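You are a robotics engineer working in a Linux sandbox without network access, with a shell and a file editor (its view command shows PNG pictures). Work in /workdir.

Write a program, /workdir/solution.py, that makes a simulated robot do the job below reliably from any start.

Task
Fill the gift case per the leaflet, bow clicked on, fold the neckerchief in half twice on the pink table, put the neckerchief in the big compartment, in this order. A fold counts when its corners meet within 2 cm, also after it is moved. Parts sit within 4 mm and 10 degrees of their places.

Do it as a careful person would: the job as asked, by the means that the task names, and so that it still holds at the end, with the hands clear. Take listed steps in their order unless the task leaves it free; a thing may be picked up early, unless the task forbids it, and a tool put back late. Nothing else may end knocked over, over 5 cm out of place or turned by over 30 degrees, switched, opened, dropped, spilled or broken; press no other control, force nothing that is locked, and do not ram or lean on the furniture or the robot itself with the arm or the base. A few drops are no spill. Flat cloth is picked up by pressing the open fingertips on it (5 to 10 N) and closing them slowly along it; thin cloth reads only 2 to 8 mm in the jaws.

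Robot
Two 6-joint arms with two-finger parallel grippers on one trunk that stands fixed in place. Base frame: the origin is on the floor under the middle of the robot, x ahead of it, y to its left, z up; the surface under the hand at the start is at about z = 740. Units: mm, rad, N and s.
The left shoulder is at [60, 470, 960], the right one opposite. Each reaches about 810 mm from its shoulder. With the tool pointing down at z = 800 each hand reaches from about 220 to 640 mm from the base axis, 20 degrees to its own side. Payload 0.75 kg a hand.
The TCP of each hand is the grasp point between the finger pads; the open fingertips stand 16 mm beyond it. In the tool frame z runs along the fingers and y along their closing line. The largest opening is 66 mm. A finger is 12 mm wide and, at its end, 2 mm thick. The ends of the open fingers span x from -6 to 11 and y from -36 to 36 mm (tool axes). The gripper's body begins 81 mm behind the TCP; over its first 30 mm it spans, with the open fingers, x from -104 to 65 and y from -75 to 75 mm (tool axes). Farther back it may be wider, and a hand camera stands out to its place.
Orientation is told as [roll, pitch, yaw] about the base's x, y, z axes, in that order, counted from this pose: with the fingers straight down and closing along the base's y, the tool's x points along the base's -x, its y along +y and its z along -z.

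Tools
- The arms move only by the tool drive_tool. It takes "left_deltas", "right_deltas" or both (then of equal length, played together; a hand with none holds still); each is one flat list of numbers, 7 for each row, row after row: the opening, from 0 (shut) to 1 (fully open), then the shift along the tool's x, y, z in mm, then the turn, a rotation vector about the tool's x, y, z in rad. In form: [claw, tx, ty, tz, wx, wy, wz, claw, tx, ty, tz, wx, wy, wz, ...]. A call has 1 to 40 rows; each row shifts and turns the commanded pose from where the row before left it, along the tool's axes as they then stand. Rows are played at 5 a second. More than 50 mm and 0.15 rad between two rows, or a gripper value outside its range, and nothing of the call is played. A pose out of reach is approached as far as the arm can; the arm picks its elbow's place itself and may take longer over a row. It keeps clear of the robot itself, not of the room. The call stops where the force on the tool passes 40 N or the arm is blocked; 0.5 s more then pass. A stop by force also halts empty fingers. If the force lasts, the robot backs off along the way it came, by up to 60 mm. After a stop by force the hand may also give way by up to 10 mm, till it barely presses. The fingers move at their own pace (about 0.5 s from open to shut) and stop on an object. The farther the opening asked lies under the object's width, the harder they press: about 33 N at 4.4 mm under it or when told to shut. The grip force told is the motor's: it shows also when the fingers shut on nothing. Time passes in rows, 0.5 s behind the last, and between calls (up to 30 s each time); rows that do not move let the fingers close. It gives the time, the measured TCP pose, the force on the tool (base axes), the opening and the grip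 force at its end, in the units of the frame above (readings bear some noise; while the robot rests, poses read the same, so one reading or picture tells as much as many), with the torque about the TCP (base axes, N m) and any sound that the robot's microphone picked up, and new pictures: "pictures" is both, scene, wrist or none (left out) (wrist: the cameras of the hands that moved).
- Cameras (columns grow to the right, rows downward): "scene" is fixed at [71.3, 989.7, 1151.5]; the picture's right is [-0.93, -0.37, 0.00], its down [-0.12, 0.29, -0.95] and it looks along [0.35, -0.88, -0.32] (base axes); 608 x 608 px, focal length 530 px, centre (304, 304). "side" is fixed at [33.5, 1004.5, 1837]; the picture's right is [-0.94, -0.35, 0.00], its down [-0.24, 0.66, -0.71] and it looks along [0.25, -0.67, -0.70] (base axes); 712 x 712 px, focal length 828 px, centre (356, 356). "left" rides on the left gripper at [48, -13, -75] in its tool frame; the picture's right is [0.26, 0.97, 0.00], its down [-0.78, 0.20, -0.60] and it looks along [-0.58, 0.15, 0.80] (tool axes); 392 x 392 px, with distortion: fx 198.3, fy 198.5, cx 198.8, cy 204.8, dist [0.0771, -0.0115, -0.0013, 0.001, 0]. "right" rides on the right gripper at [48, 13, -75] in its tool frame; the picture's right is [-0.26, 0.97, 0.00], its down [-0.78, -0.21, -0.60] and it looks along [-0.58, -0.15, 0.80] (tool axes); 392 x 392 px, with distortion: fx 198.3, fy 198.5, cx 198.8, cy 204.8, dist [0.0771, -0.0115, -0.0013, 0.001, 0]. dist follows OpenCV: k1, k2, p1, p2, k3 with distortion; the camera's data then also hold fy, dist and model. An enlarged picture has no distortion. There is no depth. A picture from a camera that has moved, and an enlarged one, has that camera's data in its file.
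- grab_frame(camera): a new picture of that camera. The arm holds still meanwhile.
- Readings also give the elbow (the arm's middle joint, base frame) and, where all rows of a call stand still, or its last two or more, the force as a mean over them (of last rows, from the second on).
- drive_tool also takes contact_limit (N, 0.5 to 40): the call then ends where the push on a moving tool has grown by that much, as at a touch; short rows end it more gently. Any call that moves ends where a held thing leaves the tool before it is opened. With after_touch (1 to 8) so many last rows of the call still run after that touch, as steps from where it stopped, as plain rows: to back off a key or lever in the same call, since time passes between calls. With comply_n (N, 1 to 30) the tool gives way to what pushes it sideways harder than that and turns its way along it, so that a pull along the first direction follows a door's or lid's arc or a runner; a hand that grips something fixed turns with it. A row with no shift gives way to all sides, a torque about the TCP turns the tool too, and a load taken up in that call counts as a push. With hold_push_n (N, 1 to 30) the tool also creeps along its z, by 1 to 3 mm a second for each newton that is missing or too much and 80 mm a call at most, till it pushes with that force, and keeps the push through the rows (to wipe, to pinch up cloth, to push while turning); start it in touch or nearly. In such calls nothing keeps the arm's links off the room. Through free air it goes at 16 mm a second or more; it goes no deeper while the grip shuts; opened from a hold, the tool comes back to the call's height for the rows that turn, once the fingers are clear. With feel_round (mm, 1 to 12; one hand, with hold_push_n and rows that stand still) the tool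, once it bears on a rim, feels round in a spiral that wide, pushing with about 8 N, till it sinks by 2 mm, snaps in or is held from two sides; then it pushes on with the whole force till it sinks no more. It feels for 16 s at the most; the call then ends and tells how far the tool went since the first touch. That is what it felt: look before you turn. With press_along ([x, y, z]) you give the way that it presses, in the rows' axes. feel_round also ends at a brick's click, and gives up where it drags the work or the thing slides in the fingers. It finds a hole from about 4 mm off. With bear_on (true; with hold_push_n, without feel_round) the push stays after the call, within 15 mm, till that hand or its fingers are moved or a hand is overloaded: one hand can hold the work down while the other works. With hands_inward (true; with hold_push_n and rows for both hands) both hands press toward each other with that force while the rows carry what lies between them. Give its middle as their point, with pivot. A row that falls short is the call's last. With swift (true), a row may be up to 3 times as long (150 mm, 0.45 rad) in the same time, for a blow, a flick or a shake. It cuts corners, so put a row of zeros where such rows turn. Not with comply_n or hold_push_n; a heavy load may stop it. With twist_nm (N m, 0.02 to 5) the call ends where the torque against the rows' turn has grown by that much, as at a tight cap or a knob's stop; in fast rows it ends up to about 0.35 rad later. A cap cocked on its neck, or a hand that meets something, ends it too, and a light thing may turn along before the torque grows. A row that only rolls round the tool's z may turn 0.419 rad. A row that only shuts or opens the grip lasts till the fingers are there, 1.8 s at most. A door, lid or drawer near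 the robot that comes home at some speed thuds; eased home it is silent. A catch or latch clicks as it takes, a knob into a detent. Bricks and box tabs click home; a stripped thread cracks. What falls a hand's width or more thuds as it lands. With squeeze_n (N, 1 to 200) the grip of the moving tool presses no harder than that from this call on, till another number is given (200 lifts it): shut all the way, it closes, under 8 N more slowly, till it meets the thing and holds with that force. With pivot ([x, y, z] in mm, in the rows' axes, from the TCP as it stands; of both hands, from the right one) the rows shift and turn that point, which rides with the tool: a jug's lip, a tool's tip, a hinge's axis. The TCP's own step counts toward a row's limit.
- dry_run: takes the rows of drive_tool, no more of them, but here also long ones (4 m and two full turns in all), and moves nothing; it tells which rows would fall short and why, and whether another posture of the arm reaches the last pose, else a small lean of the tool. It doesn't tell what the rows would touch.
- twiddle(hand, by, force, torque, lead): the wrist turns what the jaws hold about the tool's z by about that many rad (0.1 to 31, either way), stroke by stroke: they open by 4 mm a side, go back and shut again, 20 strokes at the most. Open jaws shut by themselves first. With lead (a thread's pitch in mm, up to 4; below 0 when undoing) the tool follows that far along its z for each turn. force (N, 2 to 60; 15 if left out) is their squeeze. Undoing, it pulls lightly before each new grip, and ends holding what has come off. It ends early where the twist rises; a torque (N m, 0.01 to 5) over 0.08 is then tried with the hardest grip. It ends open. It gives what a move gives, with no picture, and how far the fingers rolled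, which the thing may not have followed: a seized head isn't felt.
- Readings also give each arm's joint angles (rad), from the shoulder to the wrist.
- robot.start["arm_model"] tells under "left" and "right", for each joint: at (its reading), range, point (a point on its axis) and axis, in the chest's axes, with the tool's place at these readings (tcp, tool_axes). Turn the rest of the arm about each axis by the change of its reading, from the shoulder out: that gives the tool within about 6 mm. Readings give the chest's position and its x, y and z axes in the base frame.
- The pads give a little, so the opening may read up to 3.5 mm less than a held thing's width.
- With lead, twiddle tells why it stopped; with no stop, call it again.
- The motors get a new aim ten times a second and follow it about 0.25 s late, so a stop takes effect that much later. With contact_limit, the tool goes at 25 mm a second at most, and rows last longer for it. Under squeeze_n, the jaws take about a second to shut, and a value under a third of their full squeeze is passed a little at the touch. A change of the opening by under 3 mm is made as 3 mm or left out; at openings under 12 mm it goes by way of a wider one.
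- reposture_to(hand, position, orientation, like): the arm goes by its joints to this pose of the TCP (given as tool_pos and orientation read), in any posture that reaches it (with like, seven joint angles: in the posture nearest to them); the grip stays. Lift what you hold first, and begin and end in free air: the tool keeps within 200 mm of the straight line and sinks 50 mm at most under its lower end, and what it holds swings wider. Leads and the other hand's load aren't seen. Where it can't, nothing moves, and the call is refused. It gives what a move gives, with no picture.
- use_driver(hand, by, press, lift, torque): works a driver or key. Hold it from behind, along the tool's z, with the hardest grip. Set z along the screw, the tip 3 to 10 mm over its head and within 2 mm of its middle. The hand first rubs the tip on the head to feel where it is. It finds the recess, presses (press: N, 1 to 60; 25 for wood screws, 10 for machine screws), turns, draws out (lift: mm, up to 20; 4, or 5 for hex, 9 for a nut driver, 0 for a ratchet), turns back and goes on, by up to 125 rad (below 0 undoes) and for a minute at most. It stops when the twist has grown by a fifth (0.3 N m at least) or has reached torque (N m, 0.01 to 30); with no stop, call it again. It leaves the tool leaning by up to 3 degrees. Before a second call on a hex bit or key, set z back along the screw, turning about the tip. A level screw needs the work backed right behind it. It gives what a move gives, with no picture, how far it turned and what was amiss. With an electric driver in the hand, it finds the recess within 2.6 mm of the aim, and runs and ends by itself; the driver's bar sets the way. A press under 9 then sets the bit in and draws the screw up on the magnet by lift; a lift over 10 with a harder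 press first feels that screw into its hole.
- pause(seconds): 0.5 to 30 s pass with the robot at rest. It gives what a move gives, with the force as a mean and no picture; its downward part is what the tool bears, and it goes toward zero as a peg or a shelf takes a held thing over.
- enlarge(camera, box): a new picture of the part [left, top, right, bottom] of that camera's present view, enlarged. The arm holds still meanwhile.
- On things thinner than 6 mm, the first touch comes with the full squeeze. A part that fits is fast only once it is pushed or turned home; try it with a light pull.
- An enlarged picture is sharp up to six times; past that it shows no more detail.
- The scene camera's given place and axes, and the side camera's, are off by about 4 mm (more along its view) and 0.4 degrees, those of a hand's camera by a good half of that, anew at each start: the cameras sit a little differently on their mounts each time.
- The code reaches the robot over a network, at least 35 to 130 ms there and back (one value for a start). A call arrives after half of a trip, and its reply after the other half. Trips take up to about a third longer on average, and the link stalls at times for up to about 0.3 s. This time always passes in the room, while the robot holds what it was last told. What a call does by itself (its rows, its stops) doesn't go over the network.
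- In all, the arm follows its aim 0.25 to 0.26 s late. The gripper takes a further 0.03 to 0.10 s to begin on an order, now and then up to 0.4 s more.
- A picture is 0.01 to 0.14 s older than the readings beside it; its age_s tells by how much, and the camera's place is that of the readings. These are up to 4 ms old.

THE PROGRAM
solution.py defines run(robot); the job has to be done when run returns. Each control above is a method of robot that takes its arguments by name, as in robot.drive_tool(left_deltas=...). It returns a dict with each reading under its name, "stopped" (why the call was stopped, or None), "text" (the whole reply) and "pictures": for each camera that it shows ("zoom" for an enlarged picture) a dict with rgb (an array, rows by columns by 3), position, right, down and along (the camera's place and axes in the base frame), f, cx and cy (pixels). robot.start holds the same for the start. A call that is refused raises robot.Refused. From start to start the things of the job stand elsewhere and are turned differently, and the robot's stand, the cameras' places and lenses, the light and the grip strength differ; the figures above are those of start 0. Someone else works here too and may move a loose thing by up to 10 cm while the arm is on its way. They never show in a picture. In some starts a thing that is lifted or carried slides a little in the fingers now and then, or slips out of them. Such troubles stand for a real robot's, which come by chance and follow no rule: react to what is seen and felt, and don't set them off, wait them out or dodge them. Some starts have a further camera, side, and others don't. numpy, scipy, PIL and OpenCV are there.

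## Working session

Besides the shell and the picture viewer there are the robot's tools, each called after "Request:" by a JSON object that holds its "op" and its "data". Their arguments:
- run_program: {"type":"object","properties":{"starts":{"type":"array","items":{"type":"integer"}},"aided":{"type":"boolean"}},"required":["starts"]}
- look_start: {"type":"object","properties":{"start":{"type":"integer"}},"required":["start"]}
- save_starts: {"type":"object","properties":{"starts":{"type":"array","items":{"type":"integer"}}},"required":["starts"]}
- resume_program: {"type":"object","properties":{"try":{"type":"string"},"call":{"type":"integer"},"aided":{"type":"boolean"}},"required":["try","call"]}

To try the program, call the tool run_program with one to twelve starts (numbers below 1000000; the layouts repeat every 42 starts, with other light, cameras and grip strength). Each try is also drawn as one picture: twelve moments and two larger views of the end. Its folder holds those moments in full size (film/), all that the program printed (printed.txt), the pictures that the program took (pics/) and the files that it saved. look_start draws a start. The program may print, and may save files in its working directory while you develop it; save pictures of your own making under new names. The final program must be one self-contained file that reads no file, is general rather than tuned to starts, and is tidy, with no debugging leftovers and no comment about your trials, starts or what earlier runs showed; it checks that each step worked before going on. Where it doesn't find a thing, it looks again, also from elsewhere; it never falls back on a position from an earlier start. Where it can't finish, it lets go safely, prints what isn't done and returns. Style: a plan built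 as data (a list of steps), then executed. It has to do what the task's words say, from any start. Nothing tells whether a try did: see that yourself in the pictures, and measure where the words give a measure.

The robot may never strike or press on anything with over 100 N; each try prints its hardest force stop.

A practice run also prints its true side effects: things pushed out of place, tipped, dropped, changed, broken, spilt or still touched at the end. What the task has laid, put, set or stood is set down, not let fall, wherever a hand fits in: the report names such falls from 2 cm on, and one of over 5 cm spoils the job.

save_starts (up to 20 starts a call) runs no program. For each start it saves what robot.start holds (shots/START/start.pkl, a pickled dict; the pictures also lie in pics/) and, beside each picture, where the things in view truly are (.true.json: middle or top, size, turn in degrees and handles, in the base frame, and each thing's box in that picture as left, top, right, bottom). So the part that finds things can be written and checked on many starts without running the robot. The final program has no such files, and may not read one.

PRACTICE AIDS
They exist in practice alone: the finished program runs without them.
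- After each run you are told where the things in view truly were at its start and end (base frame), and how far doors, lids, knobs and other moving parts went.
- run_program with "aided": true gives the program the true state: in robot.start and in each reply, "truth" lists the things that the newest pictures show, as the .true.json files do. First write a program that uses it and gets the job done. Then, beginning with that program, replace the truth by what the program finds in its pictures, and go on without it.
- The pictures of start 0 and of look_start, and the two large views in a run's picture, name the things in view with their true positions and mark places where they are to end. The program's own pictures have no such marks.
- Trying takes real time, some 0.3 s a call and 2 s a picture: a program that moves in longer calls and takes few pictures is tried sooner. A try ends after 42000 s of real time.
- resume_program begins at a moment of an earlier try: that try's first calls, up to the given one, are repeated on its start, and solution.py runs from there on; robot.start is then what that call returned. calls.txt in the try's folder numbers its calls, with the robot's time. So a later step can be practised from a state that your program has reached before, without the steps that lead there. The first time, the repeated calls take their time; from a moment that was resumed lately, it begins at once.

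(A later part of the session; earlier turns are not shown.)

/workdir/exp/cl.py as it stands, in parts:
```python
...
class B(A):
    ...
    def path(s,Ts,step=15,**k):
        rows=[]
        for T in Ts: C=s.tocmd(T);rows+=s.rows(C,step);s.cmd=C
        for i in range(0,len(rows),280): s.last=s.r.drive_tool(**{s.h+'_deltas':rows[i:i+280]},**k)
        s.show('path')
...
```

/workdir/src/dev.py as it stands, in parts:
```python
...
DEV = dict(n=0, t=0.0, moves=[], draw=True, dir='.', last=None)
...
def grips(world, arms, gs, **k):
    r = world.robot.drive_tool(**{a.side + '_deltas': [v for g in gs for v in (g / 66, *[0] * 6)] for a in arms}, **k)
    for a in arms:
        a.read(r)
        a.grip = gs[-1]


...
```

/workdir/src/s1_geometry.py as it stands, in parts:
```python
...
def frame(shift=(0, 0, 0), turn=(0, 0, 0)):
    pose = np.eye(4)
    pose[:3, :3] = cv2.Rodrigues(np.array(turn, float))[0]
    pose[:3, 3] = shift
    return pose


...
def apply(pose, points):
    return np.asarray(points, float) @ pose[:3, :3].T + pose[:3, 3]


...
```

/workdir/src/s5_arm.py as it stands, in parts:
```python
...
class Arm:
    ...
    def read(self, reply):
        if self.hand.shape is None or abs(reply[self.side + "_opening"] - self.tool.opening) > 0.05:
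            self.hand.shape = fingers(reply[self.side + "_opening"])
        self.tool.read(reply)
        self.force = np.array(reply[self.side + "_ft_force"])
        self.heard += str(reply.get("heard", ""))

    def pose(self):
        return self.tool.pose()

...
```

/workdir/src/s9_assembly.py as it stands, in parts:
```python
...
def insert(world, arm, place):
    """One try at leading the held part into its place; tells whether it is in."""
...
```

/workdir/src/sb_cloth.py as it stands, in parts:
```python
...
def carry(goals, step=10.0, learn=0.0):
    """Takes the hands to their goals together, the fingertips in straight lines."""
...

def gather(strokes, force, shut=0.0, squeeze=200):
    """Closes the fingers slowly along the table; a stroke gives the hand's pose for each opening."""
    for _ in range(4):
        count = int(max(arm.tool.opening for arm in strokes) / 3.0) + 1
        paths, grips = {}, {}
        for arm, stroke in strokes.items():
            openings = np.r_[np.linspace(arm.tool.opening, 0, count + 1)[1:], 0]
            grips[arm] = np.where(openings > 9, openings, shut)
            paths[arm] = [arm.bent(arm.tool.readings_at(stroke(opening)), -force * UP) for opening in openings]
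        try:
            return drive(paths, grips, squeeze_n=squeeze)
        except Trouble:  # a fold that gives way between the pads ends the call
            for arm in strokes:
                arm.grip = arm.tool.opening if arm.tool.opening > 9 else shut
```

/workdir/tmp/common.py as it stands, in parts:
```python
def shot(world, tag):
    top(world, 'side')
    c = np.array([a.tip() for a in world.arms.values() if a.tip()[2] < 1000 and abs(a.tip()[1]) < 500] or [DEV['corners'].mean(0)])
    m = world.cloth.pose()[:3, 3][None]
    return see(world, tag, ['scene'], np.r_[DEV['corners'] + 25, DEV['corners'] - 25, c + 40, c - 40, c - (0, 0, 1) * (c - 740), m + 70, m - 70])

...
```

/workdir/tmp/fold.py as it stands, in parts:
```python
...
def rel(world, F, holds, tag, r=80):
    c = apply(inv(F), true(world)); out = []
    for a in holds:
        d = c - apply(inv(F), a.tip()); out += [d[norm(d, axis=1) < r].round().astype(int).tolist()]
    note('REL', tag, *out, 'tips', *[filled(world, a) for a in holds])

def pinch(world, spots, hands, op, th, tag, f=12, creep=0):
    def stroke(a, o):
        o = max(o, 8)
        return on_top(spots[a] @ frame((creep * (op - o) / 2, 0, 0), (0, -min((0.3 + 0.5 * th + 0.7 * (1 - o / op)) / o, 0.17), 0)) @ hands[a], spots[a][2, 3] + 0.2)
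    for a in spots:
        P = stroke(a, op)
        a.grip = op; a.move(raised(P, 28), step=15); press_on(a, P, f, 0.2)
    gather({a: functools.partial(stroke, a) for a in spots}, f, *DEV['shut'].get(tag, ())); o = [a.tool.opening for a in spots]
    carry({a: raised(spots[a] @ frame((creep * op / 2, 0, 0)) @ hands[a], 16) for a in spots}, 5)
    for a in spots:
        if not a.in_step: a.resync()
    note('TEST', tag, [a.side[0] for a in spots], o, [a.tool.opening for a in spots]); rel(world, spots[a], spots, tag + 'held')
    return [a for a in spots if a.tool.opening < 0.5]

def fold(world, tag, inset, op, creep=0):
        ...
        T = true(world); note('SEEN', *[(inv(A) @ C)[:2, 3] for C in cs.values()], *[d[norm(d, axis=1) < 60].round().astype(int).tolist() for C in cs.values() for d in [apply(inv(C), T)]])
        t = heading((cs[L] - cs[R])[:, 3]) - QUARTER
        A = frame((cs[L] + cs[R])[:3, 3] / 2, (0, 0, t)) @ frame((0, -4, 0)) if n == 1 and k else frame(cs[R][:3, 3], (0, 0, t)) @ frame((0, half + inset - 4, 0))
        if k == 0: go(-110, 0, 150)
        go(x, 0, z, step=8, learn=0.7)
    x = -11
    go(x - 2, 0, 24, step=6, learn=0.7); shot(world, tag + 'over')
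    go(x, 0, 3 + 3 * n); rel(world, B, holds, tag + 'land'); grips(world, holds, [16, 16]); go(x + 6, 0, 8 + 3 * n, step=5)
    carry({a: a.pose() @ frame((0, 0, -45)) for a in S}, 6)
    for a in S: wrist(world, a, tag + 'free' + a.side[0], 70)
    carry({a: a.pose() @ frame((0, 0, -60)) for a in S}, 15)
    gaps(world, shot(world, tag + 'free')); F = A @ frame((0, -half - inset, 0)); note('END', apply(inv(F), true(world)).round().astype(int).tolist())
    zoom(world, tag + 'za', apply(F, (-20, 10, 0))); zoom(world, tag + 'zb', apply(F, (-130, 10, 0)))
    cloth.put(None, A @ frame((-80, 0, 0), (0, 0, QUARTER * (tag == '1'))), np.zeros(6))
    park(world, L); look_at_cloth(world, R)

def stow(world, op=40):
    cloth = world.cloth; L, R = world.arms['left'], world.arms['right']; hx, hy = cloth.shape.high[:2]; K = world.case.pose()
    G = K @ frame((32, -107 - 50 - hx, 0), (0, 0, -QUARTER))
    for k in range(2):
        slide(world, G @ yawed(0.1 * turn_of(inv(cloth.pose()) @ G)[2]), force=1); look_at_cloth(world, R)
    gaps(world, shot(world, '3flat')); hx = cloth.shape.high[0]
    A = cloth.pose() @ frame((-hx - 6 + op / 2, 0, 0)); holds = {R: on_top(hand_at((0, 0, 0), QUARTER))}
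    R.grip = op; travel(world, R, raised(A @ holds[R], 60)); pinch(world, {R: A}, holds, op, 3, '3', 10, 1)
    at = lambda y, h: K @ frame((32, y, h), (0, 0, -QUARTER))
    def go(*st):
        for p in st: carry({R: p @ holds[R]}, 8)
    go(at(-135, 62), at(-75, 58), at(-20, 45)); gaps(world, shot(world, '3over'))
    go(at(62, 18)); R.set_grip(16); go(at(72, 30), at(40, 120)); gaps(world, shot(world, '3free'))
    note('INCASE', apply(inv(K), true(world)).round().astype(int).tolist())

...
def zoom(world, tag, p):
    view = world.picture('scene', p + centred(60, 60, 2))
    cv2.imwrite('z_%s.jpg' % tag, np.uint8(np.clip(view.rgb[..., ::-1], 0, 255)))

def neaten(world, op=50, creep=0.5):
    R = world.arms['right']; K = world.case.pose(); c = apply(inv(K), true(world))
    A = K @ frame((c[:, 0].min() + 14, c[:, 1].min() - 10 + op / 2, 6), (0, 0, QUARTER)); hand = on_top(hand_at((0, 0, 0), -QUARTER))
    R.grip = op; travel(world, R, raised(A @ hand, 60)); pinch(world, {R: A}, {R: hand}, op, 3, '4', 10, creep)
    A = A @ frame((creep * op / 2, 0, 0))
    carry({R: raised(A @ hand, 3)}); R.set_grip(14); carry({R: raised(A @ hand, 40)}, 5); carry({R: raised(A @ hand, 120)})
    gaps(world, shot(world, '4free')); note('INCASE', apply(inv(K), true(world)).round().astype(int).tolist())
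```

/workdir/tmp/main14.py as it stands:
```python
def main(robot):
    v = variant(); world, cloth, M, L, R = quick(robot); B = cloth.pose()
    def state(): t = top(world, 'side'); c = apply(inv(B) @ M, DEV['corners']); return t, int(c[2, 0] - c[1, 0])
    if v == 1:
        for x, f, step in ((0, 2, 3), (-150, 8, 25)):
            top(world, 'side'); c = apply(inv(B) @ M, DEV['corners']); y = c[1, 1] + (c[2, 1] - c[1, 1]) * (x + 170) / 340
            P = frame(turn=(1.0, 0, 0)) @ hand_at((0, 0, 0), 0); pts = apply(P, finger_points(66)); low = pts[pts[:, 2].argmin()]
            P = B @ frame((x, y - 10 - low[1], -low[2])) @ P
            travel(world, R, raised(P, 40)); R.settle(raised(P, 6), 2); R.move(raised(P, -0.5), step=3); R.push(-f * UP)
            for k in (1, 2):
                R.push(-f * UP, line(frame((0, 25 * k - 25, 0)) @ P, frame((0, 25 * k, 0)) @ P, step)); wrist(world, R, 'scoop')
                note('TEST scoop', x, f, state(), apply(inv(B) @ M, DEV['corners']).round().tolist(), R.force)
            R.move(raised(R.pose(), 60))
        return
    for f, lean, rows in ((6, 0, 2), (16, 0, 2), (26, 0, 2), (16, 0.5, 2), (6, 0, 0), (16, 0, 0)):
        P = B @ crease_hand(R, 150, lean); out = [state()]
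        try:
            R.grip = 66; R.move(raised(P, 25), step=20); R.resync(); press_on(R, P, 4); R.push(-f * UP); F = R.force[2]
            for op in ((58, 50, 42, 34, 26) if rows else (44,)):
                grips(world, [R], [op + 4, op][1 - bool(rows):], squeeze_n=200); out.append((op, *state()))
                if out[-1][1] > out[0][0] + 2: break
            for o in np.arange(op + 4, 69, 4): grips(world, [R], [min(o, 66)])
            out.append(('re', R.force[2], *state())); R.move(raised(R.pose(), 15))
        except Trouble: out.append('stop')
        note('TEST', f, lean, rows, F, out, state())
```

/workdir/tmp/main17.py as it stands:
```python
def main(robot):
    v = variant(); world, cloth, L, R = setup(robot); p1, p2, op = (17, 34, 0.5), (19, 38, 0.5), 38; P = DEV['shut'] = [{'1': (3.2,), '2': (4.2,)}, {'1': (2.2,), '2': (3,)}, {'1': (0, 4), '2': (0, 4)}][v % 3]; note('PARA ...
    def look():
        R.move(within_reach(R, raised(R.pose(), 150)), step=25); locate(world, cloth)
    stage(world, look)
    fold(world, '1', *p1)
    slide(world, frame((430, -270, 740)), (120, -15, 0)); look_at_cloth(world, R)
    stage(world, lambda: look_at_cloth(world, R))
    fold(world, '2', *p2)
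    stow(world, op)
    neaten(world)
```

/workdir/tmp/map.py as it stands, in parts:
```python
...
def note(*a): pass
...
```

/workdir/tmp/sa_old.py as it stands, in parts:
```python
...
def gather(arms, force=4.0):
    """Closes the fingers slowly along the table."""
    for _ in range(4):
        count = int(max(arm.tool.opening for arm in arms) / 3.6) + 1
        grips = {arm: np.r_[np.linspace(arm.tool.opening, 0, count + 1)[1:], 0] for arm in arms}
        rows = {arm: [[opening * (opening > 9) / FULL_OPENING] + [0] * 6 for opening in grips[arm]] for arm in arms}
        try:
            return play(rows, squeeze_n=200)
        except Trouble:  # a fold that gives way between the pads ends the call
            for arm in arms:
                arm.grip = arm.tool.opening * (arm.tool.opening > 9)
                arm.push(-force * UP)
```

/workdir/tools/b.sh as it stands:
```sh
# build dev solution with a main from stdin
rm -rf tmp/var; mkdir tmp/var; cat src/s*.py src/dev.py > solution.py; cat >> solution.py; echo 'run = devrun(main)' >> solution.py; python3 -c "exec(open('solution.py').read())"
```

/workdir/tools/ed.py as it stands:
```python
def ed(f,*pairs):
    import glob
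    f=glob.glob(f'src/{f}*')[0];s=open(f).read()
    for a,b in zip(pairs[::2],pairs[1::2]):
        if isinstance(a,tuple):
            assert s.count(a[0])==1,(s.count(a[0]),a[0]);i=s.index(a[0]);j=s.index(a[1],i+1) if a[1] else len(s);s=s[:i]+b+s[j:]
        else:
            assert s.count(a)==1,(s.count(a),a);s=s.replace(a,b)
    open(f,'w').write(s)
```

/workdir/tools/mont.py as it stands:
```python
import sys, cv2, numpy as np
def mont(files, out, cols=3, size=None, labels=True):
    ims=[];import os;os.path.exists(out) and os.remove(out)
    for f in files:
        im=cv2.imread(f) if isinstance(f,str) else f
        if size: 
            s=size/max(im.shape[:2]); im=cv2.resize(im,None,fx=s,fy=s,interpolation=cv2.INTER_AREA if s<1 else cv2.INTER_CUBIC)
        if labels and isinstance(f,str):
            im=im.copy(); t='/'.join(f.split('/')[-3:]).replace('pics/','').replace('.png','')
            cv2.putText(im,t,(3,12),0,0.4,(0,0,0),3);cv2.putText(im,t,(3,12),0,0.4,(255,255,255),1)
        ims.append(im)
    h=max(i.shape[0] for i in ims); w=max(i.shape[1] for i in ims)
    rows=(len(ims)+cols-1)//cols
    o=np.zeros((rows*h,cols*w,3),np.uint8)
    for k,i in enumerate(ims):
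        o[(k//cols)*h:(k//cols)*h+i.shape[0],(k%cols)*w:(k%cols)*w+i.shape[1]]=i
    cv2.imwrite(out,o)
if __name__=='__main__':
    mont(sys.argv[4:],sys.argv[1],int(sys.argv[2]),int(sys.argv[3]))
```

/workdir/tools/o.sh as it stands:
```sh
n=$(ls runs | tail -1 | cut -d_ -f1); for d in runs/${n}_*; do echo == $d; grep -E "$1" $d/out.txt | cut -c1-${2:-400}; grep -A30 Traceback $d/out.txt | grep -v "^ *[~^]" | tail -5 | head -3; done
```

Request:
{"op": "run_program", "data": {"starts": [1,3,7,15,19,20], "aided": true}}

```text
start 1: the program ran to its end; ended at 414 s after 264 calls; force stops 0; side effects: none; picture: runs/050_start1/film.png
truly, at the start (base frame, mm): long divider middle [415.0, 202.0, 765.0], turned 0.0 degrees; short divider middle [285.0, 333.0, 765.0], turned -90.0 degrees; short divider middle [285.0, 297.0, 765.0], turned -90.0 degrees; short divider middle [285.0, 261.0, 765.0], turned -90.0 degrees; greeting card middle [285.0, 369.0, 767.0], turned 0.0 degrees; soap box middle [642.0, 387.0, 779.0], turned -51.0 degrees; rose water bottle middle [327.0, 462.0, 785.0], turned -22.0 degrees; amber oil bottle middle [364.0, 338.0, 785.0], turned 147.0 degrees; incense box middle [543.0, 365.0, 779.0], turned -153.0 degrees; red bow middle [650.0, 154.0, 752.0], turned 178.0 degrees; neckerchief middle [415.0, -256.0, 740.0], its own corners [[257.0, -75.0, 740.0], [234.0, -414.0, 740.0], [573.0, -437.0, 740.0], [596.0, -98.0, 740.0]], 100% lying open; pink table top [580.0, -70.0, 740.0], turned -90.0 degrees; big compartment top [447.0, 45.0, 746.0], turned -90.0 degrees; gift case middle [415.0, 45.0, 765.0], turned -90.0 degrees
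truly, at the end (base frame, mm): long divider middle [415.0, 202.0, 765.0], turned 0.0 degrees; short divider middle [285.0, 333.0, 765.0], turned -90.0 degrees; short divider middle [285.0, 297.0, 765.0], turned -90.0 degrees; short divider middle [285.0, 261.0, 765.0], turned -90.0 degrees; greeting card middle [285.0, 369.0, 767.0], turned 0.0 degrees; soap box middle [642.0, 387.0, 779.0], turned -51.0 degrees; rose water bottle middle [327.0, 462.0, 785.0], turned -22.0 degrees; amber oil bottle middle [364.0, 338.0, 785.0], turned 147.0 degrees; incense box middle [543.0, 365.0, 779.0], turned -153.0 degrees; red bow middle [650.0, 154.0, 752.0], turned 178.0 degrees; neckerchief middle [417.0, 69.0, 750.0], its own corners [[375.0, 20.0, 748.0], [384.0, 14.0, 750.0], [363.0, 14.0, 760.0], [359.0, 20.0, 746.0]], 18% lying open; pink table top [580.0, -70.0, 740.0], turned -90.0 degrees; big compartment top [427.0, 66.0, 746.0], turned -90.0 degrees; gift case middle [396.0, 66.0, 765.0], turned -90.0 degrees; gift case leaflet middle [800.0, -11.0, 873.0], turned -89.0 degrees

start 3: the program ran to its end; ended at 154 s after 83 calls; force stops 0; side effects: wg scarf is still touched; picture: runs/050_start3/film.png
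truly, at the start (base frame, mm): long divider middle [468.0, 384.0, 759.0], turned -105.0 degrees; short divider middle [285.0, 333.0, 765.0], turned -90.0 degrees; short divider middle [285.0, 297.0, 765.0], turned -90.0 degrees; short divider middle [285.0, 261.0, 765.0], turned -90.0 degrees; greeting card middle [285.0, 369.0, 767.0], turned 0.0 degrees; soap box middle [658.0, 245.0, 779.0], turned 167.0 degrees; rose water bottle middle [659.0, 353.0, 785.0], turned -116.0 degrees; amber oil bottle middle [554.0, 239.0, 785.0], turned -101.0 degrees; incense box middle [275.0, 497.0, 779.0], turned 113.0 degrees; red bow middle [359.0, 325.0, 752.0], turned -66.0 degrees; neckerchief middle [482.0, -276.0, 740.0], its own corners [[321.0, -97.0, 740.0], [303.0, -437.0, 740.0], [643.0, -455.0, 740.0], [661.0, -115.0, 740.0]], 100% lying open; pink table top [580.0, -70.0, 740.0], turned -90.0 degrees; big compartment top [447.0, 45.0, 746.0], turned -90.0 degrees; gift case middle [415.0, 45.0, 765.0], turned -90.0 degrees
truly, at the end (base frame, mm): long divider middle [468.0, 384.0, 759.0], turned -105.0 degrees; short divider middle [285.0, 333.0, 765.0], turned -90.0 degrees; short divider middle [285.0, 297.0, 765.0], turned -90.0 degrees; short divider middle [285.0, 261.0, 765.0], turned -90.0 degrees; greeting card middle [285.0, 369.0, 767.0], turned 0.0 degrees; soap box middle [658.0, 245.0, 779.0], turned 167.0 degrees; rose water bottle middle [659.0, 353.0, 785.0], turned -116.0 degrees; amber oil bottle middle [554.0, 239.0, 785.0], turned -101.0 degrees; incense box middle [275.0, 497.0, 779.0], turned 113.0 degrees; red bow middle [359.0, 325.0, 752.0], turned -66.0 degrees; neckerchief middle [403.0, -344.0, 788.0], its own corners [[227.0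, -212.0, 753.0], [351.0, -439.0, 952.0], [568.0, -516.0, 754.0], [537.0, -179.0, 740.0]], 69% lying open; pink table top [580.0, -70.0, 740.0], turned -90.0 degrees; big compartment top [427.0, 68.0, 746.0], turned -90.0 degrees; gift case middle [396.0, 68.0, 765.0], turned -90.0 degrees

start 7: the program ran to its end; ended at 151 s after 86 calls; force stops 0; side effects: none; picture: runs/050_start7/film.png
truly, at the start (base frame, mm): long divider middle [415.0, 202.0, 765.0], turned 0.0 degrees; short divider middle [285.0, 333.0, 765.0], turned -90.0 degrees; short divider middle [285.0, 297.0, 765.0], turned -90.0 degrees; short divider middle [285.0, 261.0, 765.0], turned -90.0 degrees; greeting card middle [285.0, 369.0, 767.0], turned 0.0 degrees; soap box middle [471.0, 279.0, 779.0], turned 174.0 degrees; rose water bottle middle [379.0, 380.0, 785.0], turned -135.0 degrees; amber oil bottle middle [669.0, 220.0, 785.0], turned -114.0 degrees; incense box middle [470.0, 474.0, 779.0], turned -65.0 degrees; red bow middle [510.0, 358.0, 752.0], turned -21.0 degrees; neckerchief middle [431.0, -298.0, 740.0], its own corners [[276.0, -114.0, 740.0], [247.0, -453.0, 740.0], [586.0, -482.0, 740.0], [615.0, -143.0, 740.0]], 100% lying open; pink table top [580.0, -70.0, 740.0], turned -90.0 degrees; big compartment top [447.0, 45.0, 746.0], turned -90.0 degrees; gift case middle [415.0, 45.0, 765.0], turned -90.0 degrees
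truly, at the end (base frame, mm): long divider middle [415.0, 202.0, 765.0], turned 0.0 degrees; short divider middle [285.0, 333.0, 765.0], turned -90.0 degrees; short divider middle [285.0, 297.0, 765.0], turned -90.0 degrees; short divider middle [285.0, 261.0, 765.0], turned -90.0 degrees; greeting card middle [285.0, 369.0, 767.0], turned 0.0 degrees; soap box middle [471.0, 279.0, 779.0], turned 174.0 degrees; rose water bottle middle [379.0, 380.0, 785.0], turned -135.0 degrees; amber oil bottle middle [669.0, 220.0, 785.0], turned -114.0 degrees; incense box middle [470.0, 474.0, 779.0], turned -65.0 degrees; red bow middle [510.0, 358.0, 752.0], turned -21.0 degrees; neckerchief middle [459.0, -276.0, 741.0], its own corners [[281.0, -152.0, 744.0], [363.0, -473.0, 748.0], [665.0, -397.0, 740.0], [577.0, -69.0, 740.0]], 96% lying open; pink table top [580.0, -70.0, 740.0], turned -90.0 degrees; big compartment top [427.0, 65.0, 746.0], turned -90.0 degrees; gift case middle [395.0, 65.0, 765.0], turned -90.0 degrees; gift case leaflet middle [771.0, -46.0, 873.0], turned -81.0 degrees; perfume box middle [910.0, -558.0, 802.0], turned -92.0 degrees

start 15: the program ran to its end; ended at 159 s after 87 calls; force stops 0; side effects: none; picture: runs/050_start15/film.png
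truly, at the start (base frame, mm): long divider middle [415.0, 202.0, 765.0], turned 0.0 degrees; short divider middle [285.0, 333.0, 765.0], turned -90.0 degrees; short divider middle [285.0, 297.0, 765.0], turned -90.0 degrees; short divider middle [285.0, 261.0, 765.0], turned -90.0 degrees; greeting card middle [285.0, 369.0, 767.0], turned 0.0 degrees; soap box middle [363.0, 285.0, 779.0], turned -167.0 degrees; rose water bottle middle [553.0, 192.0, 785.0], turned -76.0 degrees; amber oil bottle middle [384.0, 429.0, 785.0], turned -11.0 degrees; incense box middle [482.0, 398.0, 779.0], turned 25.0 degrees; red bow middle [695.0, 371.0, 752.0], turned -23.0 degrees; neckerchief middle [421.0, -315.0, 740.0], its own corners [[247.0, -149.0, 740.0], [255.0, -489.0, 740.0], [595.0, -481.0, 740.0], [587.0, -141.0, 740.0]], 100% lying open; pink table top [580.0, -70.0, 740.0], turned -90.0 degrees; big compartment top [447.0, 45.0, 746.0], turned -90.0 degrees; gift case middle [415.0, 45.0, 765.0], turned -90.0 degrees
truly, at the end (base frame, mm): long divider middle [415.0, 202.0, 765.0], turned 0.0 degrees; short divider middle [285.0, 333.0, 765.0], turned -90.0 degrees; short divider middle [285.0, 297.0, 765.0], turned -90.0 degrees; short divider middle [285.0, 261.0, 765.0], turned -90.0 degrees; greeting card middle [285.0, 369.0, 767.0], turned 0.0 degrees; soap box middle [363.0, 285.0, 779.0], turned -167.0 degrees; rose water bottle middle [553.0, 192.0, 785.0], turned -76.0 degrees; amber oil bottle middle [384.0, 429.0, 785.0], turned -11.0 degrees; incense box middle [482.0, 398.0, 779.0], turned 25.0 degrees; red bow middle [695.0, 371.0, 752.0], turned -23.0 degrees; neckerchief middle [450.0, -279.0, 741.0], its own corners [[275.0, -150.0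, 745.0], [351.0, -471.0, 750.0], [653.0, -406.0, 740.0], [574.0, -75.0, 740.0]], 97% lying open; pink table top [580.0, -70.0, 740.0], turned -90.0 degrees; big compartment top [426.0, 65.0, 746.0], turned -90.0 degrees; gift case middle [394.0, 65.0, 765.0], turned -90.0 degrees; gift case leaflet middle [812.0, -68.0, 873.0], turned -87.0 degrees; perfume box middle [910.0, -558.0, 802.0], turned -92.0 degrees

start 19: the program ran to its end; ended at 137 s after 78 calls; force stops 0; side effects: wg scarf is still touched; picture: runs/050_start19/film.png
truly, at the start (base frame, mm): long divider middle [701.0, 384.0, 759.0], turned -32.0 degrees; short divider middle [285.0, 333.0, 765.0], turned -90.0 degrees; short divider middle [285.0, 297.0, 765.0], turned -90.0 degrees; short divider middle [285.0, 261.0, 765.0], turned -90.0 degrees; greeting card middle [285.0, 369.0, 767.0], turned 0.0 degrees; soap box middle [492.0, 258.0, 779.0], turned 45.0 degrees; rose water bottle middle [439.0, 463.0, 785.0], turned -157.0 degrees; amber oil bottle middle [607.0, 260.0, 785.0], turned -116.0 degrees; incense box middle [372.0, 492.0, 779.0], turned -172.0 degrees; red bow middle [512.0, 401.0, 752.0], turned -109.0 degrees; neckerchief middle [397.0, -314.0, 740.0], its own corners [[220.0, -152.0, 740.0], [235.0, -491.0, 740.0], [574.0, -476.0, 740.0], [559.0, -137.0, 740.0]], 100% lying open; pink table top [580.0, -70.0, 740.0], turned -90.0 degrees; big compartment top [447.0, 45.0, 746.0], turned -90.0 degrees; gift case middle [415.0, 45.0, 765.0], turned -90.0 degrees
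truly, at the end (base frame, mm): long divider middle [701.0, 384.0, 759.0], turned -32.0 degrees; short divider middle [285.0, 333.0, 765.0], turned -90.0 degrees; short divider middle [285.0, 297.0, 765.0], turned -90.0 degrees; short divider middle [285.0, 261.0, 765.0], turned -90.0 degrees; greeting card middle [285.0, 369.0, 767.0], turned 0.0 degrees; soap box middle [492.0, 258.0, 779.0], turned 45.0 degrees; rose water bottle middle [439.0, 463.0, 785.0], turned -157.0 degrees; amber oil bottle middle [607.0, 260.0, 785.0], turned -116.0 degrees; incense box middle [372.0, 492.0, 779.0], turned -172.0 degrees; red bow middle [512.0, 401.0, 752.0], turned -109.0 degrees; neckerchief middle [395.0, -348.0, 791.0], its own corners [[220.0, -215.0, 760.0], [349.0, -444.0, 955.0], [559.0, -520.0, 761.0], [526.0, -185.0, 740.0]], 68% lying open; pink table top [580.0, -70.0, 740.0], turned -90.0 degrees; big compartment top [427.0, 65.0, 746.0], turned -90.0 degrees; gift case middle [396.0, 66.0, 765.0], turned -90.0 degrees

start 20: the program ran to its end; ended at 443 s after 274 calls; force stops 0; side effects: none; picture: runs/050_start20/film.png
truly, at the start (base frame, mm): long divider middle [415.0, 202.0, 765.0], turned 0.0 degrees; short divider middle [285.0, 333.0, 765.0], turned -90.0 degrees; short divider middle [285.0, 297.0, 765.0], turned -90.0 degrees; short divider middle [285.0, 261.0, 765.0], turned -90.0 degrees; greeting card middle [285.0, 369.0, 767.0], turned 0.0 degrees; soap box middle [561.0, 194.0, 779.0], turned -171.0 degrees; rose water bottle middle [462.0, 304.0, 785.0], turned 156.0 degrees; amber oil bottle middle [530.0, 323.0, 785.0], turned -127.0 degrees; incense box middle [375.0, 356.0, 779.0], turned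 113.0 degrees; red bow middle [551.0, 477.0, 752.0], turned 33.0 degrees; neckerchief middle [440.0, -288.0, 740.0], its own corners [[225.0, -181.0, 740.0], [333.0, -503.0, 740.0], [655.0, -395.0, 740.0], [547.0, -73.0, 740.0]], 100% lying open; pink table top [580.0, -70.0, 740.0], turned -90.0 degrees; big compartment top [447.0, 45.0, 746.0], turned -90.0 degrees; gift case middle [415.0, 45.0, 765.0], turned -90.0 degrees; gift case leaflet middle [766.0, 148.0, 873.0], turned -79.0 degrees
truly, at the end (base frame, mm): long divider middle [415.0, 202.0, 765.0], turned 0.0 degrees; short divider middle [285.0, 333.0, 765.0], turned -90.0 degrees; short divider middle [285.0, 297.0, 765.0], turned -90.0 degrees; short divider middle [285.0, 261.0, 765.0], turned -90.0 degrees; greeting card middle [285.0, 369.0, 767.0], turned 0.0 degrees; soap box middle [561.0, 194.0, 779.0], turned -171.0 degrees; rose water bottle middle [462.0, 304.0, 785.0], turned 156.0 degrees; amber oil bottle middle [530.0, 323.0, 785.0], turned -127.0 degrees; incense box middle [375.0, 356.0, 779.0], turned 113.0 degrees; red bow middle [551.0, 477.0, 752.0], turned 33.0 degrees; neckerchief middle [426.0, 79.0, 752.0], its own corners [[369.0, 44.0, 751.0], [363.0, 26.0, 763.0], [373.0, 42.0, 760.0], [364.0, 46.0, 750.0]], 19% lying open; pink table top [580.0, -70.0, 740.0], turned -90.0 degrees; big compartment top [428.0, 66.0, 746.0], turned -90.0 degrees; gift case middle [396.0, 65.0, 765.0], turned -90.0 degrees; gift case leaflet middle [766.0, 148.0, 873.0], turned -79.0 degrees
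```

```bash
cd /workdir && sh tools/o.sh 'PARAM|TEST|END|FLAT|INCASE' 80
```

```text
== runs/050_start1
87 PARAM {'1': (0, 4), '2': (0, 4)}
136 TEST 1 ['r', 'l'] [27.3, 1.8] [1.0, 1.8]
163 END [[-6, 333, 12], [-14, 3, 16], [-5, -1, 0], [2, 339, 0]]
227 FLAT [331.  144.7] [[163, -74, 12], [-166, -74, 15], [-170, -82, 0], [169, -
258 TEST 2 ['r', 'l'] [34.1, 1.8] [2.1, 1.8]
286 END [[-5, 16, 2], [11, 26, 0], [-1, 7, 9], [-1, -1, 0]]
374 TEST 3 ['r'] [2.1] [2.1]
392 INCASE [[-19, -46, 7], [-7, -62, 6], [-26, -55, 16], [-35, -50, 6]]
406 TEST 4 ['r'] [2.6] [2.1]
413 INCASE [[-20, -49, 8], [-11, -55, 10], [-32, -55, 20], [-36, -49, 6]]
== runs/050_start15
90 PARAM {'1': (3.2,), '2': (4.2,)}
139 TEST 1 ['r', 'l'] [3.2, 3.5] [3.2, 3.5]
  File "solution.py", line 1655, in lean_into_reach
    raise Trouble("out of reach")
<run_path>.Trouble: out of reach
== runs/050_start19
83 PARAM {'1': (2.2,), '2': (3,)}
129 TEST 1 ['r', 'l'] [1.9, 1.7] [1.9, 1.1]
  File "solution.py", line 1594, in find_corner
    raise Trouble("a corner of the neckerchief is not to be seen")
<run_path>.Trouble: a corner of the neckerchief is not to be seen
== runs/050_start20
90 PARAM {'1': (0, 4), '2': (0, 4)}
138 TEST 1 ['r', 'l'] [26.7, 0.0] [1.8, 0.0]
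156 TEST 1 ['l'] [1.8] [1.8]
183 END [[-4, 334, 1], [6, 9, 12], [-4, 3, 0], [2, 343, 0]]
251 FLAT [326.1 165.4] [[163, -64, 1], [-162, -73, 12], [-166, -64, 0], [172, -7
288 TEST 2 ['r', 'l'] [36.9, 1.8] [7.2, 1.8]
317 END [[-5, 4, 1], [-8, 3, 30], [-13, 12, 21], [0, -2, 0]]
402 TEST 3 ['r'] [2.4] [2.1]
420 INCASE [[-30, -38, 7], [-33, -44, 33], [-22, -33, 27], [-35, -40, 6]]
436 TEST 4 ['r'] [2.1] [2.1]
443 INCASE [[-27, -23, 11], [-33, -41, 23], [-23, -25, 20], [-32, -21, 10]]
== runs/050_start3
95 PARAM {'1': (2.2,), '2': (3,)}
146 TEST 1 ['r', 'l'] [1.8, 1.8] [1.8, 1.3]
  File "solution.py", line 1594, in find_corner
    raise Trouble("a corner of the neckerchief is not to be seen")
<run_path>.Trouble: a corner of the neckerchief is not to be seen
== runs/050_start7
87 PARAM {'1': (3.2,), '2': (4.2,)}
132 TEST 1 ['r', 'l'] [2.9, 3.5] [2.9, 3.5]
  File "solution.py", line 1655, in lean_into_reach
    raise Trouble("out of reach")
<run_path>.Trouble: out of reach
```

```bash
cd /workdir && python3 tools/mont.py tmp/m.png 4 380 runs/050_start*/z_*.jpg
```

```text
(no output)
```

View /workdir/tmp/m.png

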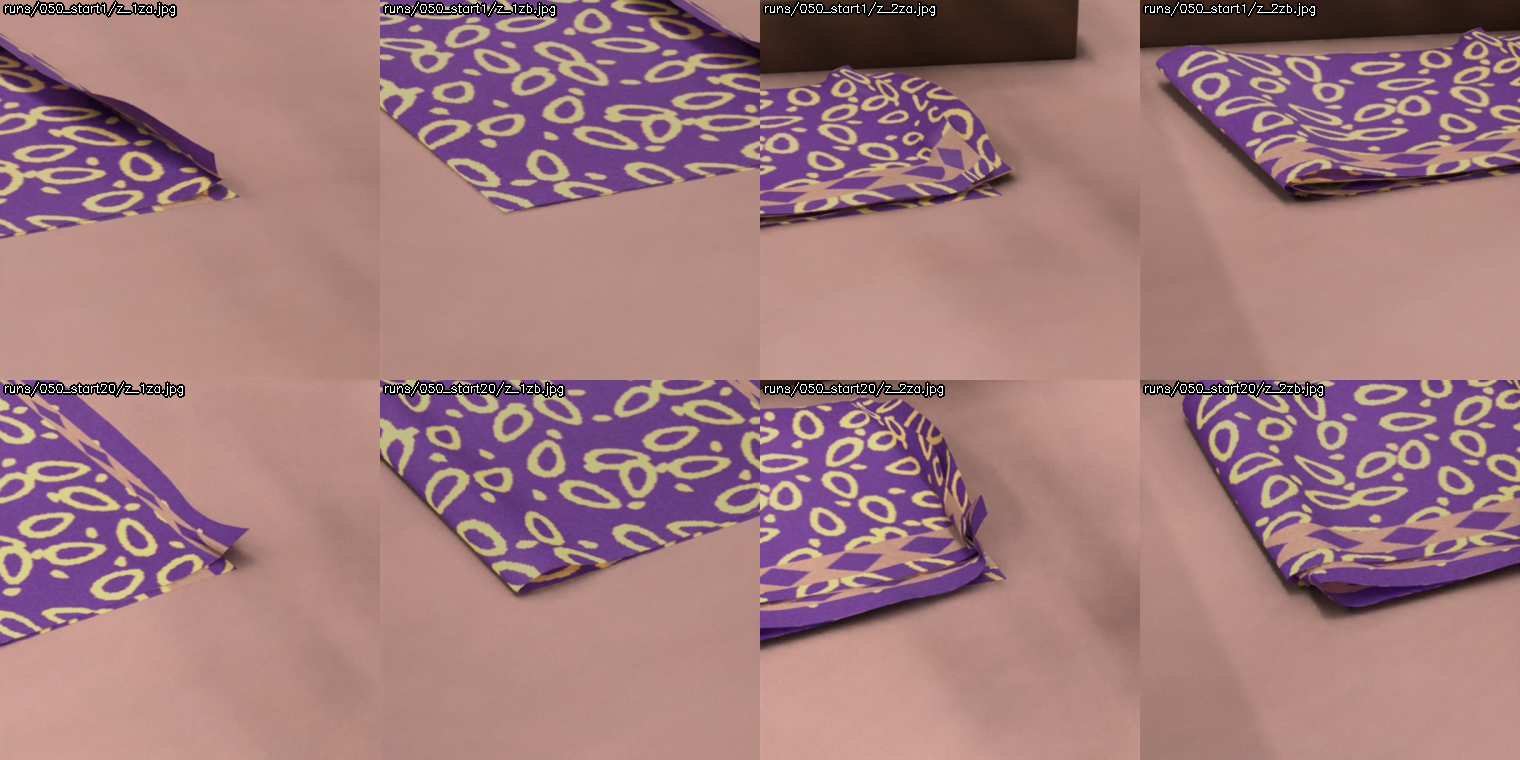

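```bash
cd /workdir && python3 - <<'E'
import sys; sys.path.insert(0,'tools')
from ed import ed
ed('sb', "def gather(strokes, force, shut=0.0, squeeze=200):", "def gather(strokes, force):",
 "grips[arm] = np.where(openings > 9, openings, shut)", "grips[arm] = openings * (openings > 9)",
 "squeeze_n=squeeze", "squeeze_n=200",
 "arm.grip = arm.tool.opening if arm.tool.opening > 9 else shut", "arm.grip = arm.tool.opening * (arm.tool.opening > 9)")
s=open('tmp/fold.py').read()
s=s.replace(", *DEV['shut'].get(tag, ()))",")")
i=s.index("    x = -11"); j=s.index("    carry({a: a.pose() @ frame((0, 0, -45))")
s=s[:i]+'''    x, z, wide, fwd = DEV['release']
    go(x - 2, 0, 24, step=6, learn=0.7); shot(world, tag + 'over')
    go(x, 0, z + n); rel(world, B, holds, tag + 'land'); grips(world, holds, [wide, wide]); rel(world, B, holds, tag + 'open'); go(x + fwd, 0, 8 + 3 * n, step=3)
'''+s[j:]
s=s.replace("holds, op, 3, '3', 10, 1)","holds, op, 3, '3', 10, 0.7)")
s=s.replace("zoom(world, tag + 'zb', apply(F, (-130, 10, 0)))","")
open('tmp/fold.py','w').write(s)
s=open('tmp/main17.py').read()
i=s.index('P = DEV'); j=s.index('; note(')
s=s[:i]+"P = DEV['release'] = [(-5, 1, 7, 0), (-9, 1, 12, 4)][v % 2]"+s[j:].replace("    neaten(world)\n","")
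open('tmp/main17.py','w').write(s)
E
cat tmp/common.py tmp/fold.py tmp/main17.py | sh tools/b.sh
```

```text
(no output)
```

Request:
{"op": "run_program", "data": {"starts": [1,3,7,15,19,20], "aided": true}}

```text
start 1: the program ran to its end; ended at 263 s after 151 calls; force stops 0; side effects: wg scarf is still touched; picture: runs/051_start1/film.png
truly, at the start (base frame, mm): long divider middle [415.0, 202.0, 765.0], turned 0.0 degrees; short divider middle [285.0, 333.0, 765.0], turned -90.0 degrees; short divider middle [285.0, 297.0, 765.0], turned -90.0 degrees; short divider middle [285.0, 261.0, 765.0], turned -90.0 degrees; greeting card middle [285.0, 369.0, 767.0], turned 0.0 degrees; soap box middle [642.0, 387.0, 779.0], turned -51.0 degrees; rose water bottle middle [327.0, 462.0, 785.0], turned -22.0 degrees; amber oil bottle middle [364.0, 338.0, 785.0], turned 147.0 degrees; incense box middle [543.0, 365.0, 779.0], turned -153.0 degrees; red bow middle [650.0, 154.0, 752.0], turned 178.0 degrees; neckerchief middle [415.0, -256.0, 740.0], its own corners [[257.0, -75.0, 740.0], [234.0, -414.0, 740.0], [573.0, -437.0, 740.0], [596.0, -98.0, 740.0]], 100% lying open; pink table top [580.0, -70.0, 740.0], turned -90.0 degrees; big compartment top [447.0, 45.0, 746.0], turned -90.0 degrees; gift case middle [415.0, 45.0, 765.0], turned -90.0 degrees
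truly, at the end (base frame, mm): long divider middle [415.0, 202.0, 765.0], turned 0.0 degrees; short divider middle [285.0, 333.0, 765.0], turned -90.0 degrees; short divider middle [285.0, 297.0, 765.0], turned -90.0 degrees; short divider middle [285.0, 261.0, 765.0], turned -90.0 degrees; greeting card middle [285.0, 369.0, 767.0], turned 0.0 degrees; soap box middle [642.0, 387.0, 779.0], turned -51.0 degrees; rose water bottle middle [327.0, 462.0, 785.0], turned -22.0 degrees; amber oil bottle middle [364.0, 338.0, 785.0], turned 147.0 degrees; incense box middle [543.0, 365.0, 779.0], turned -153.0 degrees; red bow middle [650.0, 154.0, 752.0], turned 178.0 degrees; neckerchief middle [453.0, -191.0, 741.0], its own corners [[622.0, -208.0, 746.0], [310.0, -294.0, 749.0], [304.0, -295.0, 740.0], [628.0, -207.0, 740.0]], 49% lying open; pink table top [580.0, -70.0, 740.0], turned -90.0 degrees; big compartment top [428.0, 67.0, 746.0], turned -90.0 degrees; gift case middle [396.0, 67.0, 765.0], turned -90.0 degrees

start 3: the program ran to its end; ended at 458 s after 263 calls; force stops 0; side effects: none; picture: runs/051_start3/film.png
truly, at the start (base frame, mm): long divider middle [468.0, 384.0, 759.0], turned -105.0 degrees; short divider middle [285.0, 333.0, 765.0], turned -90.0 degrees; short divider middle [285.0, 297.0, 765.0], turned -90.0 degrees; short divider middle [285.0, 261.0, 765.0], turned -90.0 degrees; greeting card middle [285.0, 369.0, 767.0], turned 0.0 degrees; soap box middle [658.0, 245.0, 779.0], turned 167.0 degrees; rose water bottle middle [659.0, 353.0, 785.0], turned -116.0 degrees; amber oil bottle middle [554.0, 239.0, 785.0], turned -101.0 degrees; incense box middle [275.0, 497.0, 779.0], turned 113.0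 degrees; red bow middle [359.0, 325.0, 752.0], turned -66.0 degrees; neckerchief middle [482.0, -276.0, 740.0], its own corners [[321.0, -97.0, 740.0], [303.0, -437.0, 740.0], [643.0, -455.0, 740.0], [661.0, -115.0, 740.0]], 100% lying open; pink table top [580.0, -70.0, 740.0], turned -90.0 degrees; big compartment top [447.0, 45.0, 746.0], turned -90.0 degrees; gift case middle [415.0, 45.0, 765.0], turned -90.0 degrees
truly, at the end (base frame, mm): long divider middle [468.0, 384.0, 759.0], turned -105.0 degrees; short divider middle [285.0, 333.0, 765.0], turned -90.0 degrees; short divider middle [285.0, 297.0, 765.0], turned -90.0 degrees; short divider middle [285.0, 261.0, 765.0], turned -90.0 degrees; greeting card middle [285.0, 369.0, 767.0], turned 0.0 degrees; soap box middle [658.0, 245.0, 779.0], turned 167.0 degrees; rose water bottle middle [659.0, 353.0, 785.0], turned -116.0 degrees; amber oil bottle middle [554.0, 239.0, 785.0], turned -101.0 degrees; incense box middle [275.0, 497.0, 779.0], turned 113.0 degrees; red bow middle [359.0, 325.0, 752.0], turned -66.0 degrees; neckerchief middle [430.0, 80.0, 749.0], its own corners [[366.0, 25.0, 747.0], [375.0, 6.0, 750.0], [368.0, 11.0, 748.0], [371.0, 22.0, 746.0]], 22% lying open; pink table top [580.0, -70.0, 740.0], turned -90.0 degrees; big compartment top [428.0, 65.0, 746.0], turned -90.0 degrees; gift case middle [396.0, 65.0, 765.0], turned -90.0 degrees; gift case leaflet middle [781.0, -74.0, 873.0], turned -79.0 degrees

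start 7: the program ran to its end; ended at 400 s after 236 calls; force stops 0; side effects: none; picture: runs/051_start7/film.png
truly, at the start (base frame, mm): long divider middle [415.0, 202.0, 765.0], turned 0.0 degrees; short divider middle [285.0, 333.0, 765.0], turned -90.0 degrees; short divider middle [285.0, 297.0, 765.0], turned -90.0 degrees; short divider middle [285.0, 261.0, 765.0], turned -90.0 degrees; greeting card middle [285.0, 369.0, 767.0], turned 0.0 degrees; soap box middle [471.0, 279.0, 779.0], turned 174.0 degrees; rose water bottle middle [379.0, 380.0, 785.0], turned -135.0 degrees; amber oil bottle middle [669.0, 220.0, 785.0], turned -114.0 degrees; incense box middle [470.0, 474.0, 779.0], turned -65.0 degrees; red bow middle [510.0, 358.0, 752.0], turned -21.0 degrees; neckerchief middle [431.0, -298.0, 740.0], its own corners [[276.0, -114.0, 740.0], [247.0, -453.0, 740.0], [586.0, -482.0, 740.0], [615.0, -143.0, 740.0]], 100% lying open; pink table top [580.0, -70.0, 740.0], turned -90.0 degrees; big compartment top [447.0, 45.0, 746.0], turned -90.0 degrees; gift case middle [415.0, 45.0, 765.0], turned -90.0 degrees
truly, at the end (base frame, mm): long divider middle [415.0, 202.0, 765.0], turned 0.0 degrees; short divider middle [285.0, 333.0, 765.0], turned -90.0 degrees; short divider middle [285.0, 297.0, 765.0], turned -90.0 degrees; short divider middle [285.0, 261.0, 765.0], turned -90.0 degrees; greeting card middle [285.0, 369.0, 767.0], turned 0.0 degrees; soap box middle [471.0, 279.0, 779.0], turned 174.0 degrees; rose water bottle middle [379.0, 380.0, 785.0], turned -135.0 degrees; amber oil bottle middle [669.0, 220.0, 785.0], turned -114.0 degrees; incense box middle [470.0, 474.0, 779.0], turned -65.0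 degrees; red bow middle [510.0, 358.0, 752.0], turned -21.0 degrees; neckerchief middle [421.0, 77.0, 750.0], its own corners [[353.0, 21.0, 747.0], [358.0, 29.0, 769.0], [359.0, 23.0, 762.0], [353.0, 26.0, 746.0]], 20% lying open; pink table top [580.0, -70.0, 740.0], turned -90.0 degrees; big compartment top [427.0, 65.0, 746.0], turned -90.0 degrees; gift case middle [396.0, 65.0, 765.0], turned -90.0 degrees; gift case leaflet middle [771.0, -46.0, 873.0], turned -81.0 degrees

start 15: the program ran to its end; ended at 414 s after 234 calls; force stops 0; side effects: none; picture: runs/051_start15/film.png
truly, at the start (base frame, mm): long divider middle [415.0, 202.0, 765.0], turned 0.0 degrees; short divider middle [285.0, 333.0, 765.0], turned -90.0 degrees; short divider middle [285.0, 297.0, 765.0], turned -90.0 degrees; short divider middle [285.0, 261.0, 765.0], turned -90.0 degrees; greeting card middle [285.0, 369.0, 767.0], turned 0.0 degrees; soap box middle [363.0, 285.0, 779.0], turned -167.0 degrees; rose water bottle middle [553.0, 192.0, 785.0], turned -76.0 degrees; amber oil bottle middle [384.0, 429.0, 785.0], turned -11.0 degrees; incense box middle [482.0, 398.0, 779.0], turned 25.0 degrees; red bow middle [695.0, 371.0, 752.0], turned -23.0 degrees; neckerchief middle [421.0, -315.0, 740.0], its own corners [[247.0, -149.0, 740.0], [255.0, -489.0, 740.0], [595.0, -481.0, 740.0], [587.0, -141.0, 740.0]], 100% lying open; pink table top [580.0, -70.0, 740.0], turned -90.0 degrees; big compartment top [447.0, 45.0, 746.0], turned -90.0 degrees; gift case middle [415.0, 45.0, 765.0], turned -90.0 degrees
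truly, at the end (base frame, mm): long divider middle [415.0, 202.0, 765.0], turned 0.0 degrees; short divider middle [285.0, 333.0, 765.0], turned -90.0 degrees; short divider middle [285.0, 297.0, 765.0], turned -90.0 degrees; short divider middle [285.0, 261.0, 765.0], turned -90.0 degrees; greeting card middle [285.0, 369.0, 767.0], turned 0.0 degrees; soap box middle [363.0, 285.0, 779.0], turned -167.0 degrees; rose water bottle middle [553.0, 192.0, 785.0], turned -76.0 degrees; amber oil bottle middle [384.0, 429.0, 785.0], turned -11.0 degrees; incense box middle [482.0, 398.0, 779.0], turned 25.0 degrees; red bow middle [695.0, 371.0, 752.0], turned -23.0 degrees; neckerchief middle [425.0, 73.0, 749.0], its own corners [[361.0, 11.0, 746.0], [356.0, 10.0, 756.0], [358.0, 9.0, 747.0], [359.0, 12.0, 746.0]], 21% lying open; pink table top [580.0, -70.0, 740.0], turned -90.0 degrees; big compartment top [427.0, 66.0, 746.0], turned -90.0 degrees; gift case middle [395.0, 67.0, 765.0], turned -90.0 degrees; gift case leaflet middle [812.0, -68.0, 873.0], turned -87.0 degrees

start 19: the program ran to its end; ended at 409 s after 248 calls; force stops 0; side effects: none; picture: runs/051_start19/film.png
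truly, at the start (base frame, mm): long divider middle [701.0, 384.0, 759.0], turned -32.0 degrees; short divider middle [285.0, 333.0, 765.0], turned -90.0 degrees; short divider middle [285.0, 297.0, 765.0], turned -90.0 degrees; short divider middle [285.0, 261.0, 765.0], turned -90.0 degrees; greeting card middle [285.0, 369.0, 767.0], turned 0.0 degrees; soap box middle [492.0, 258.0, 779.0], turned 45.0 degrees; rose water bottle middle [439.0, 463.0, 785.0], turned -157.0 degrees; amber oil bottle middle [607.0, 260.0, 785.0], turned -116.0 degrees; incense box middle [372.0, 492.0, 779.0], turned -172.0 degrees; red bow middle [512.0, 401.0, 752.0], turned -109.0 degrees; neckerchief middle [397.0, -314.0, 740.0], its own corners [[220.0, -152.0, 740.0], [235.0, -491.0, 740.0], [574.0, -476.0, 740.0], [559.0, -137.0, 740.0]], 100% lying open; pink table top [580.0, -70.0, 740.0], turned -90.0 degrees; big compartment top [447.0, 45.0, 746.0], turned -90.0 degrees; gift case middle [415.0, 45.0, 765.0], turned -90.0 degrees
truly, at the end (base frame, mm): long divider middle [701.0, 384.0, 759.0], turned -32.0 degrees; short divider middle [285.0, 333.0, 765.0], turned -90.0 degrees; short divider middle [285.0, 297.0, 765.0], turned -90.0 degrees; short divider middle [285.0, 261.0, 765.0], turned -90.0 degrees; greeting card middle [285.0, 369.0, 767.0], turned 0.0 degrees; soap box middle [492.0, 258.0, 779.0], turned 45.0 degrees; rose water bottle middle [439.0, 463.0, 785.0], turned -157.0 degrees; amber oil bottle middle [607.0, 260.0, 785.0], turned -116.0 degrees; incense box middle [372.0, 492.0, 779.0], turned -172.0 degrees; red bow middle [512.0, 401.0, 752.0], turned -109.0 degrees; neckerchief middle [431.0, 69.0, 751.0], its own corners [[360.0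, 23.0, 746.0], [369.0, 13.0, 766.0], [373.0, -4.0, 752.0], [368.0, 20.0, 746.0]], 20% lying open; pink table top [580.0, -70.0, 740.0], turned -90.0 degrees; big compartment top [426.0, 65.0, 746.0], turned -90.0 degrees; gift case middle [395.0, 65.0, 765.0], turned -90.0 degrees; gift case leaflet middle [787.0, 34.0, 873.0], turned -82.0 degrees

start 20: the program ran to its end; ended at 406 s after 241 calls; force stops 0; side effects: none; picture: runs/051_start20/film.png
truly, at the start (base frame, mm): long divider middle [415.0, 202.0, 765.0], turned 0.0 degrees; short divider middle [285.0, 333.0, 765.0], turned -90.0 degrees; short divider middle [285.0, 297.0, 765.0], turned -90.0 degrees; short divider middle [285.0, 261.0, 765.0], turned -90.0 degrees; greeting card middle [285.0, 369.0, 767.0], turned 0.0 degrees; soap box middle [561.0, 194.0, 779.0], turned -171.0 degrees; rose water bottle middle [462.0, 304.0, 785.0], turned 156.0 degrees; amber oil bottle middle [530.0, 323.0, 785.0], turned -127.0 degrees; incense box middle [375.0, 356.0, 779.0], turned 113.0 degrees; red bow middle [551.0, 477.0, 752.0], turned 33.0 degrees; neckerchief middle [440.0, -288.0, 740.0], its own corners [[225.0, -181.0, 740.0], [333.0, -503.0, 740.0], [655.0, -395.0, 740.0], [547.0, -73.0, 740.0]], 100% lying open; pink table top [580.0, -70.0, 740.0], turned -90.0 degrees; big compartment top [447.0, 45.0, 746.0], turned -90.0 degrees; gift case middle [415.0, 45.0, 765.0], turned -90.0 degrees; gift case leaflet middle [766.0, 148.0, 873.0], turned -79.0 degrees
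truly, at the end (base frame, mm): long divider middle [415.0, 202.0, 765.0], turned 0.0 degrees; short divider middle [285.0, 333.0, 765.0], turned -90.0 degrees; short divider middle [285.0, 297.0, 765.0], turned -90.0 degrees; short divider middle [285.0, 261.0, 765.0], turned -90.0 degrees; greeting card middle [285.0, 369.0, 767.0], turned 0.0 degrees; soap box middle [561.0, 194.0, 779.0], turned -171.0 degrees; rose water bottle middle [462.0, 304.0, 785.0], turned 156.0 degrees; amber oil bottle middle [530.0, 323.0, 785.0], turned -127.0 degrees; incense box middle [375.0, 356.0, 779.0], turned 113.0 degrees; red bow middle [551.0, 477.0, 752.0], turned 33.0 degrees; neckerchief middle [433.0, 90.0, 751.0], its own corners [[382.0, 20.0, 746.0], [383.0, 20.0, 758.0], [383.0, 18.0, 749.0], [379.0, 21.0, 746.0]], 20% lying open; pink table top [580.0, -70.0, 740.0], turned -90.0 degrees; big compartment top [428.0, 66.0, 746.0], turned -90.0 degrees; gift case middle [396.0, 66.0, 765.0], turned -90.0 degrees; gift case leaflet middle [766.0, 148.0, 873.0], turned -79.0 degrees
```

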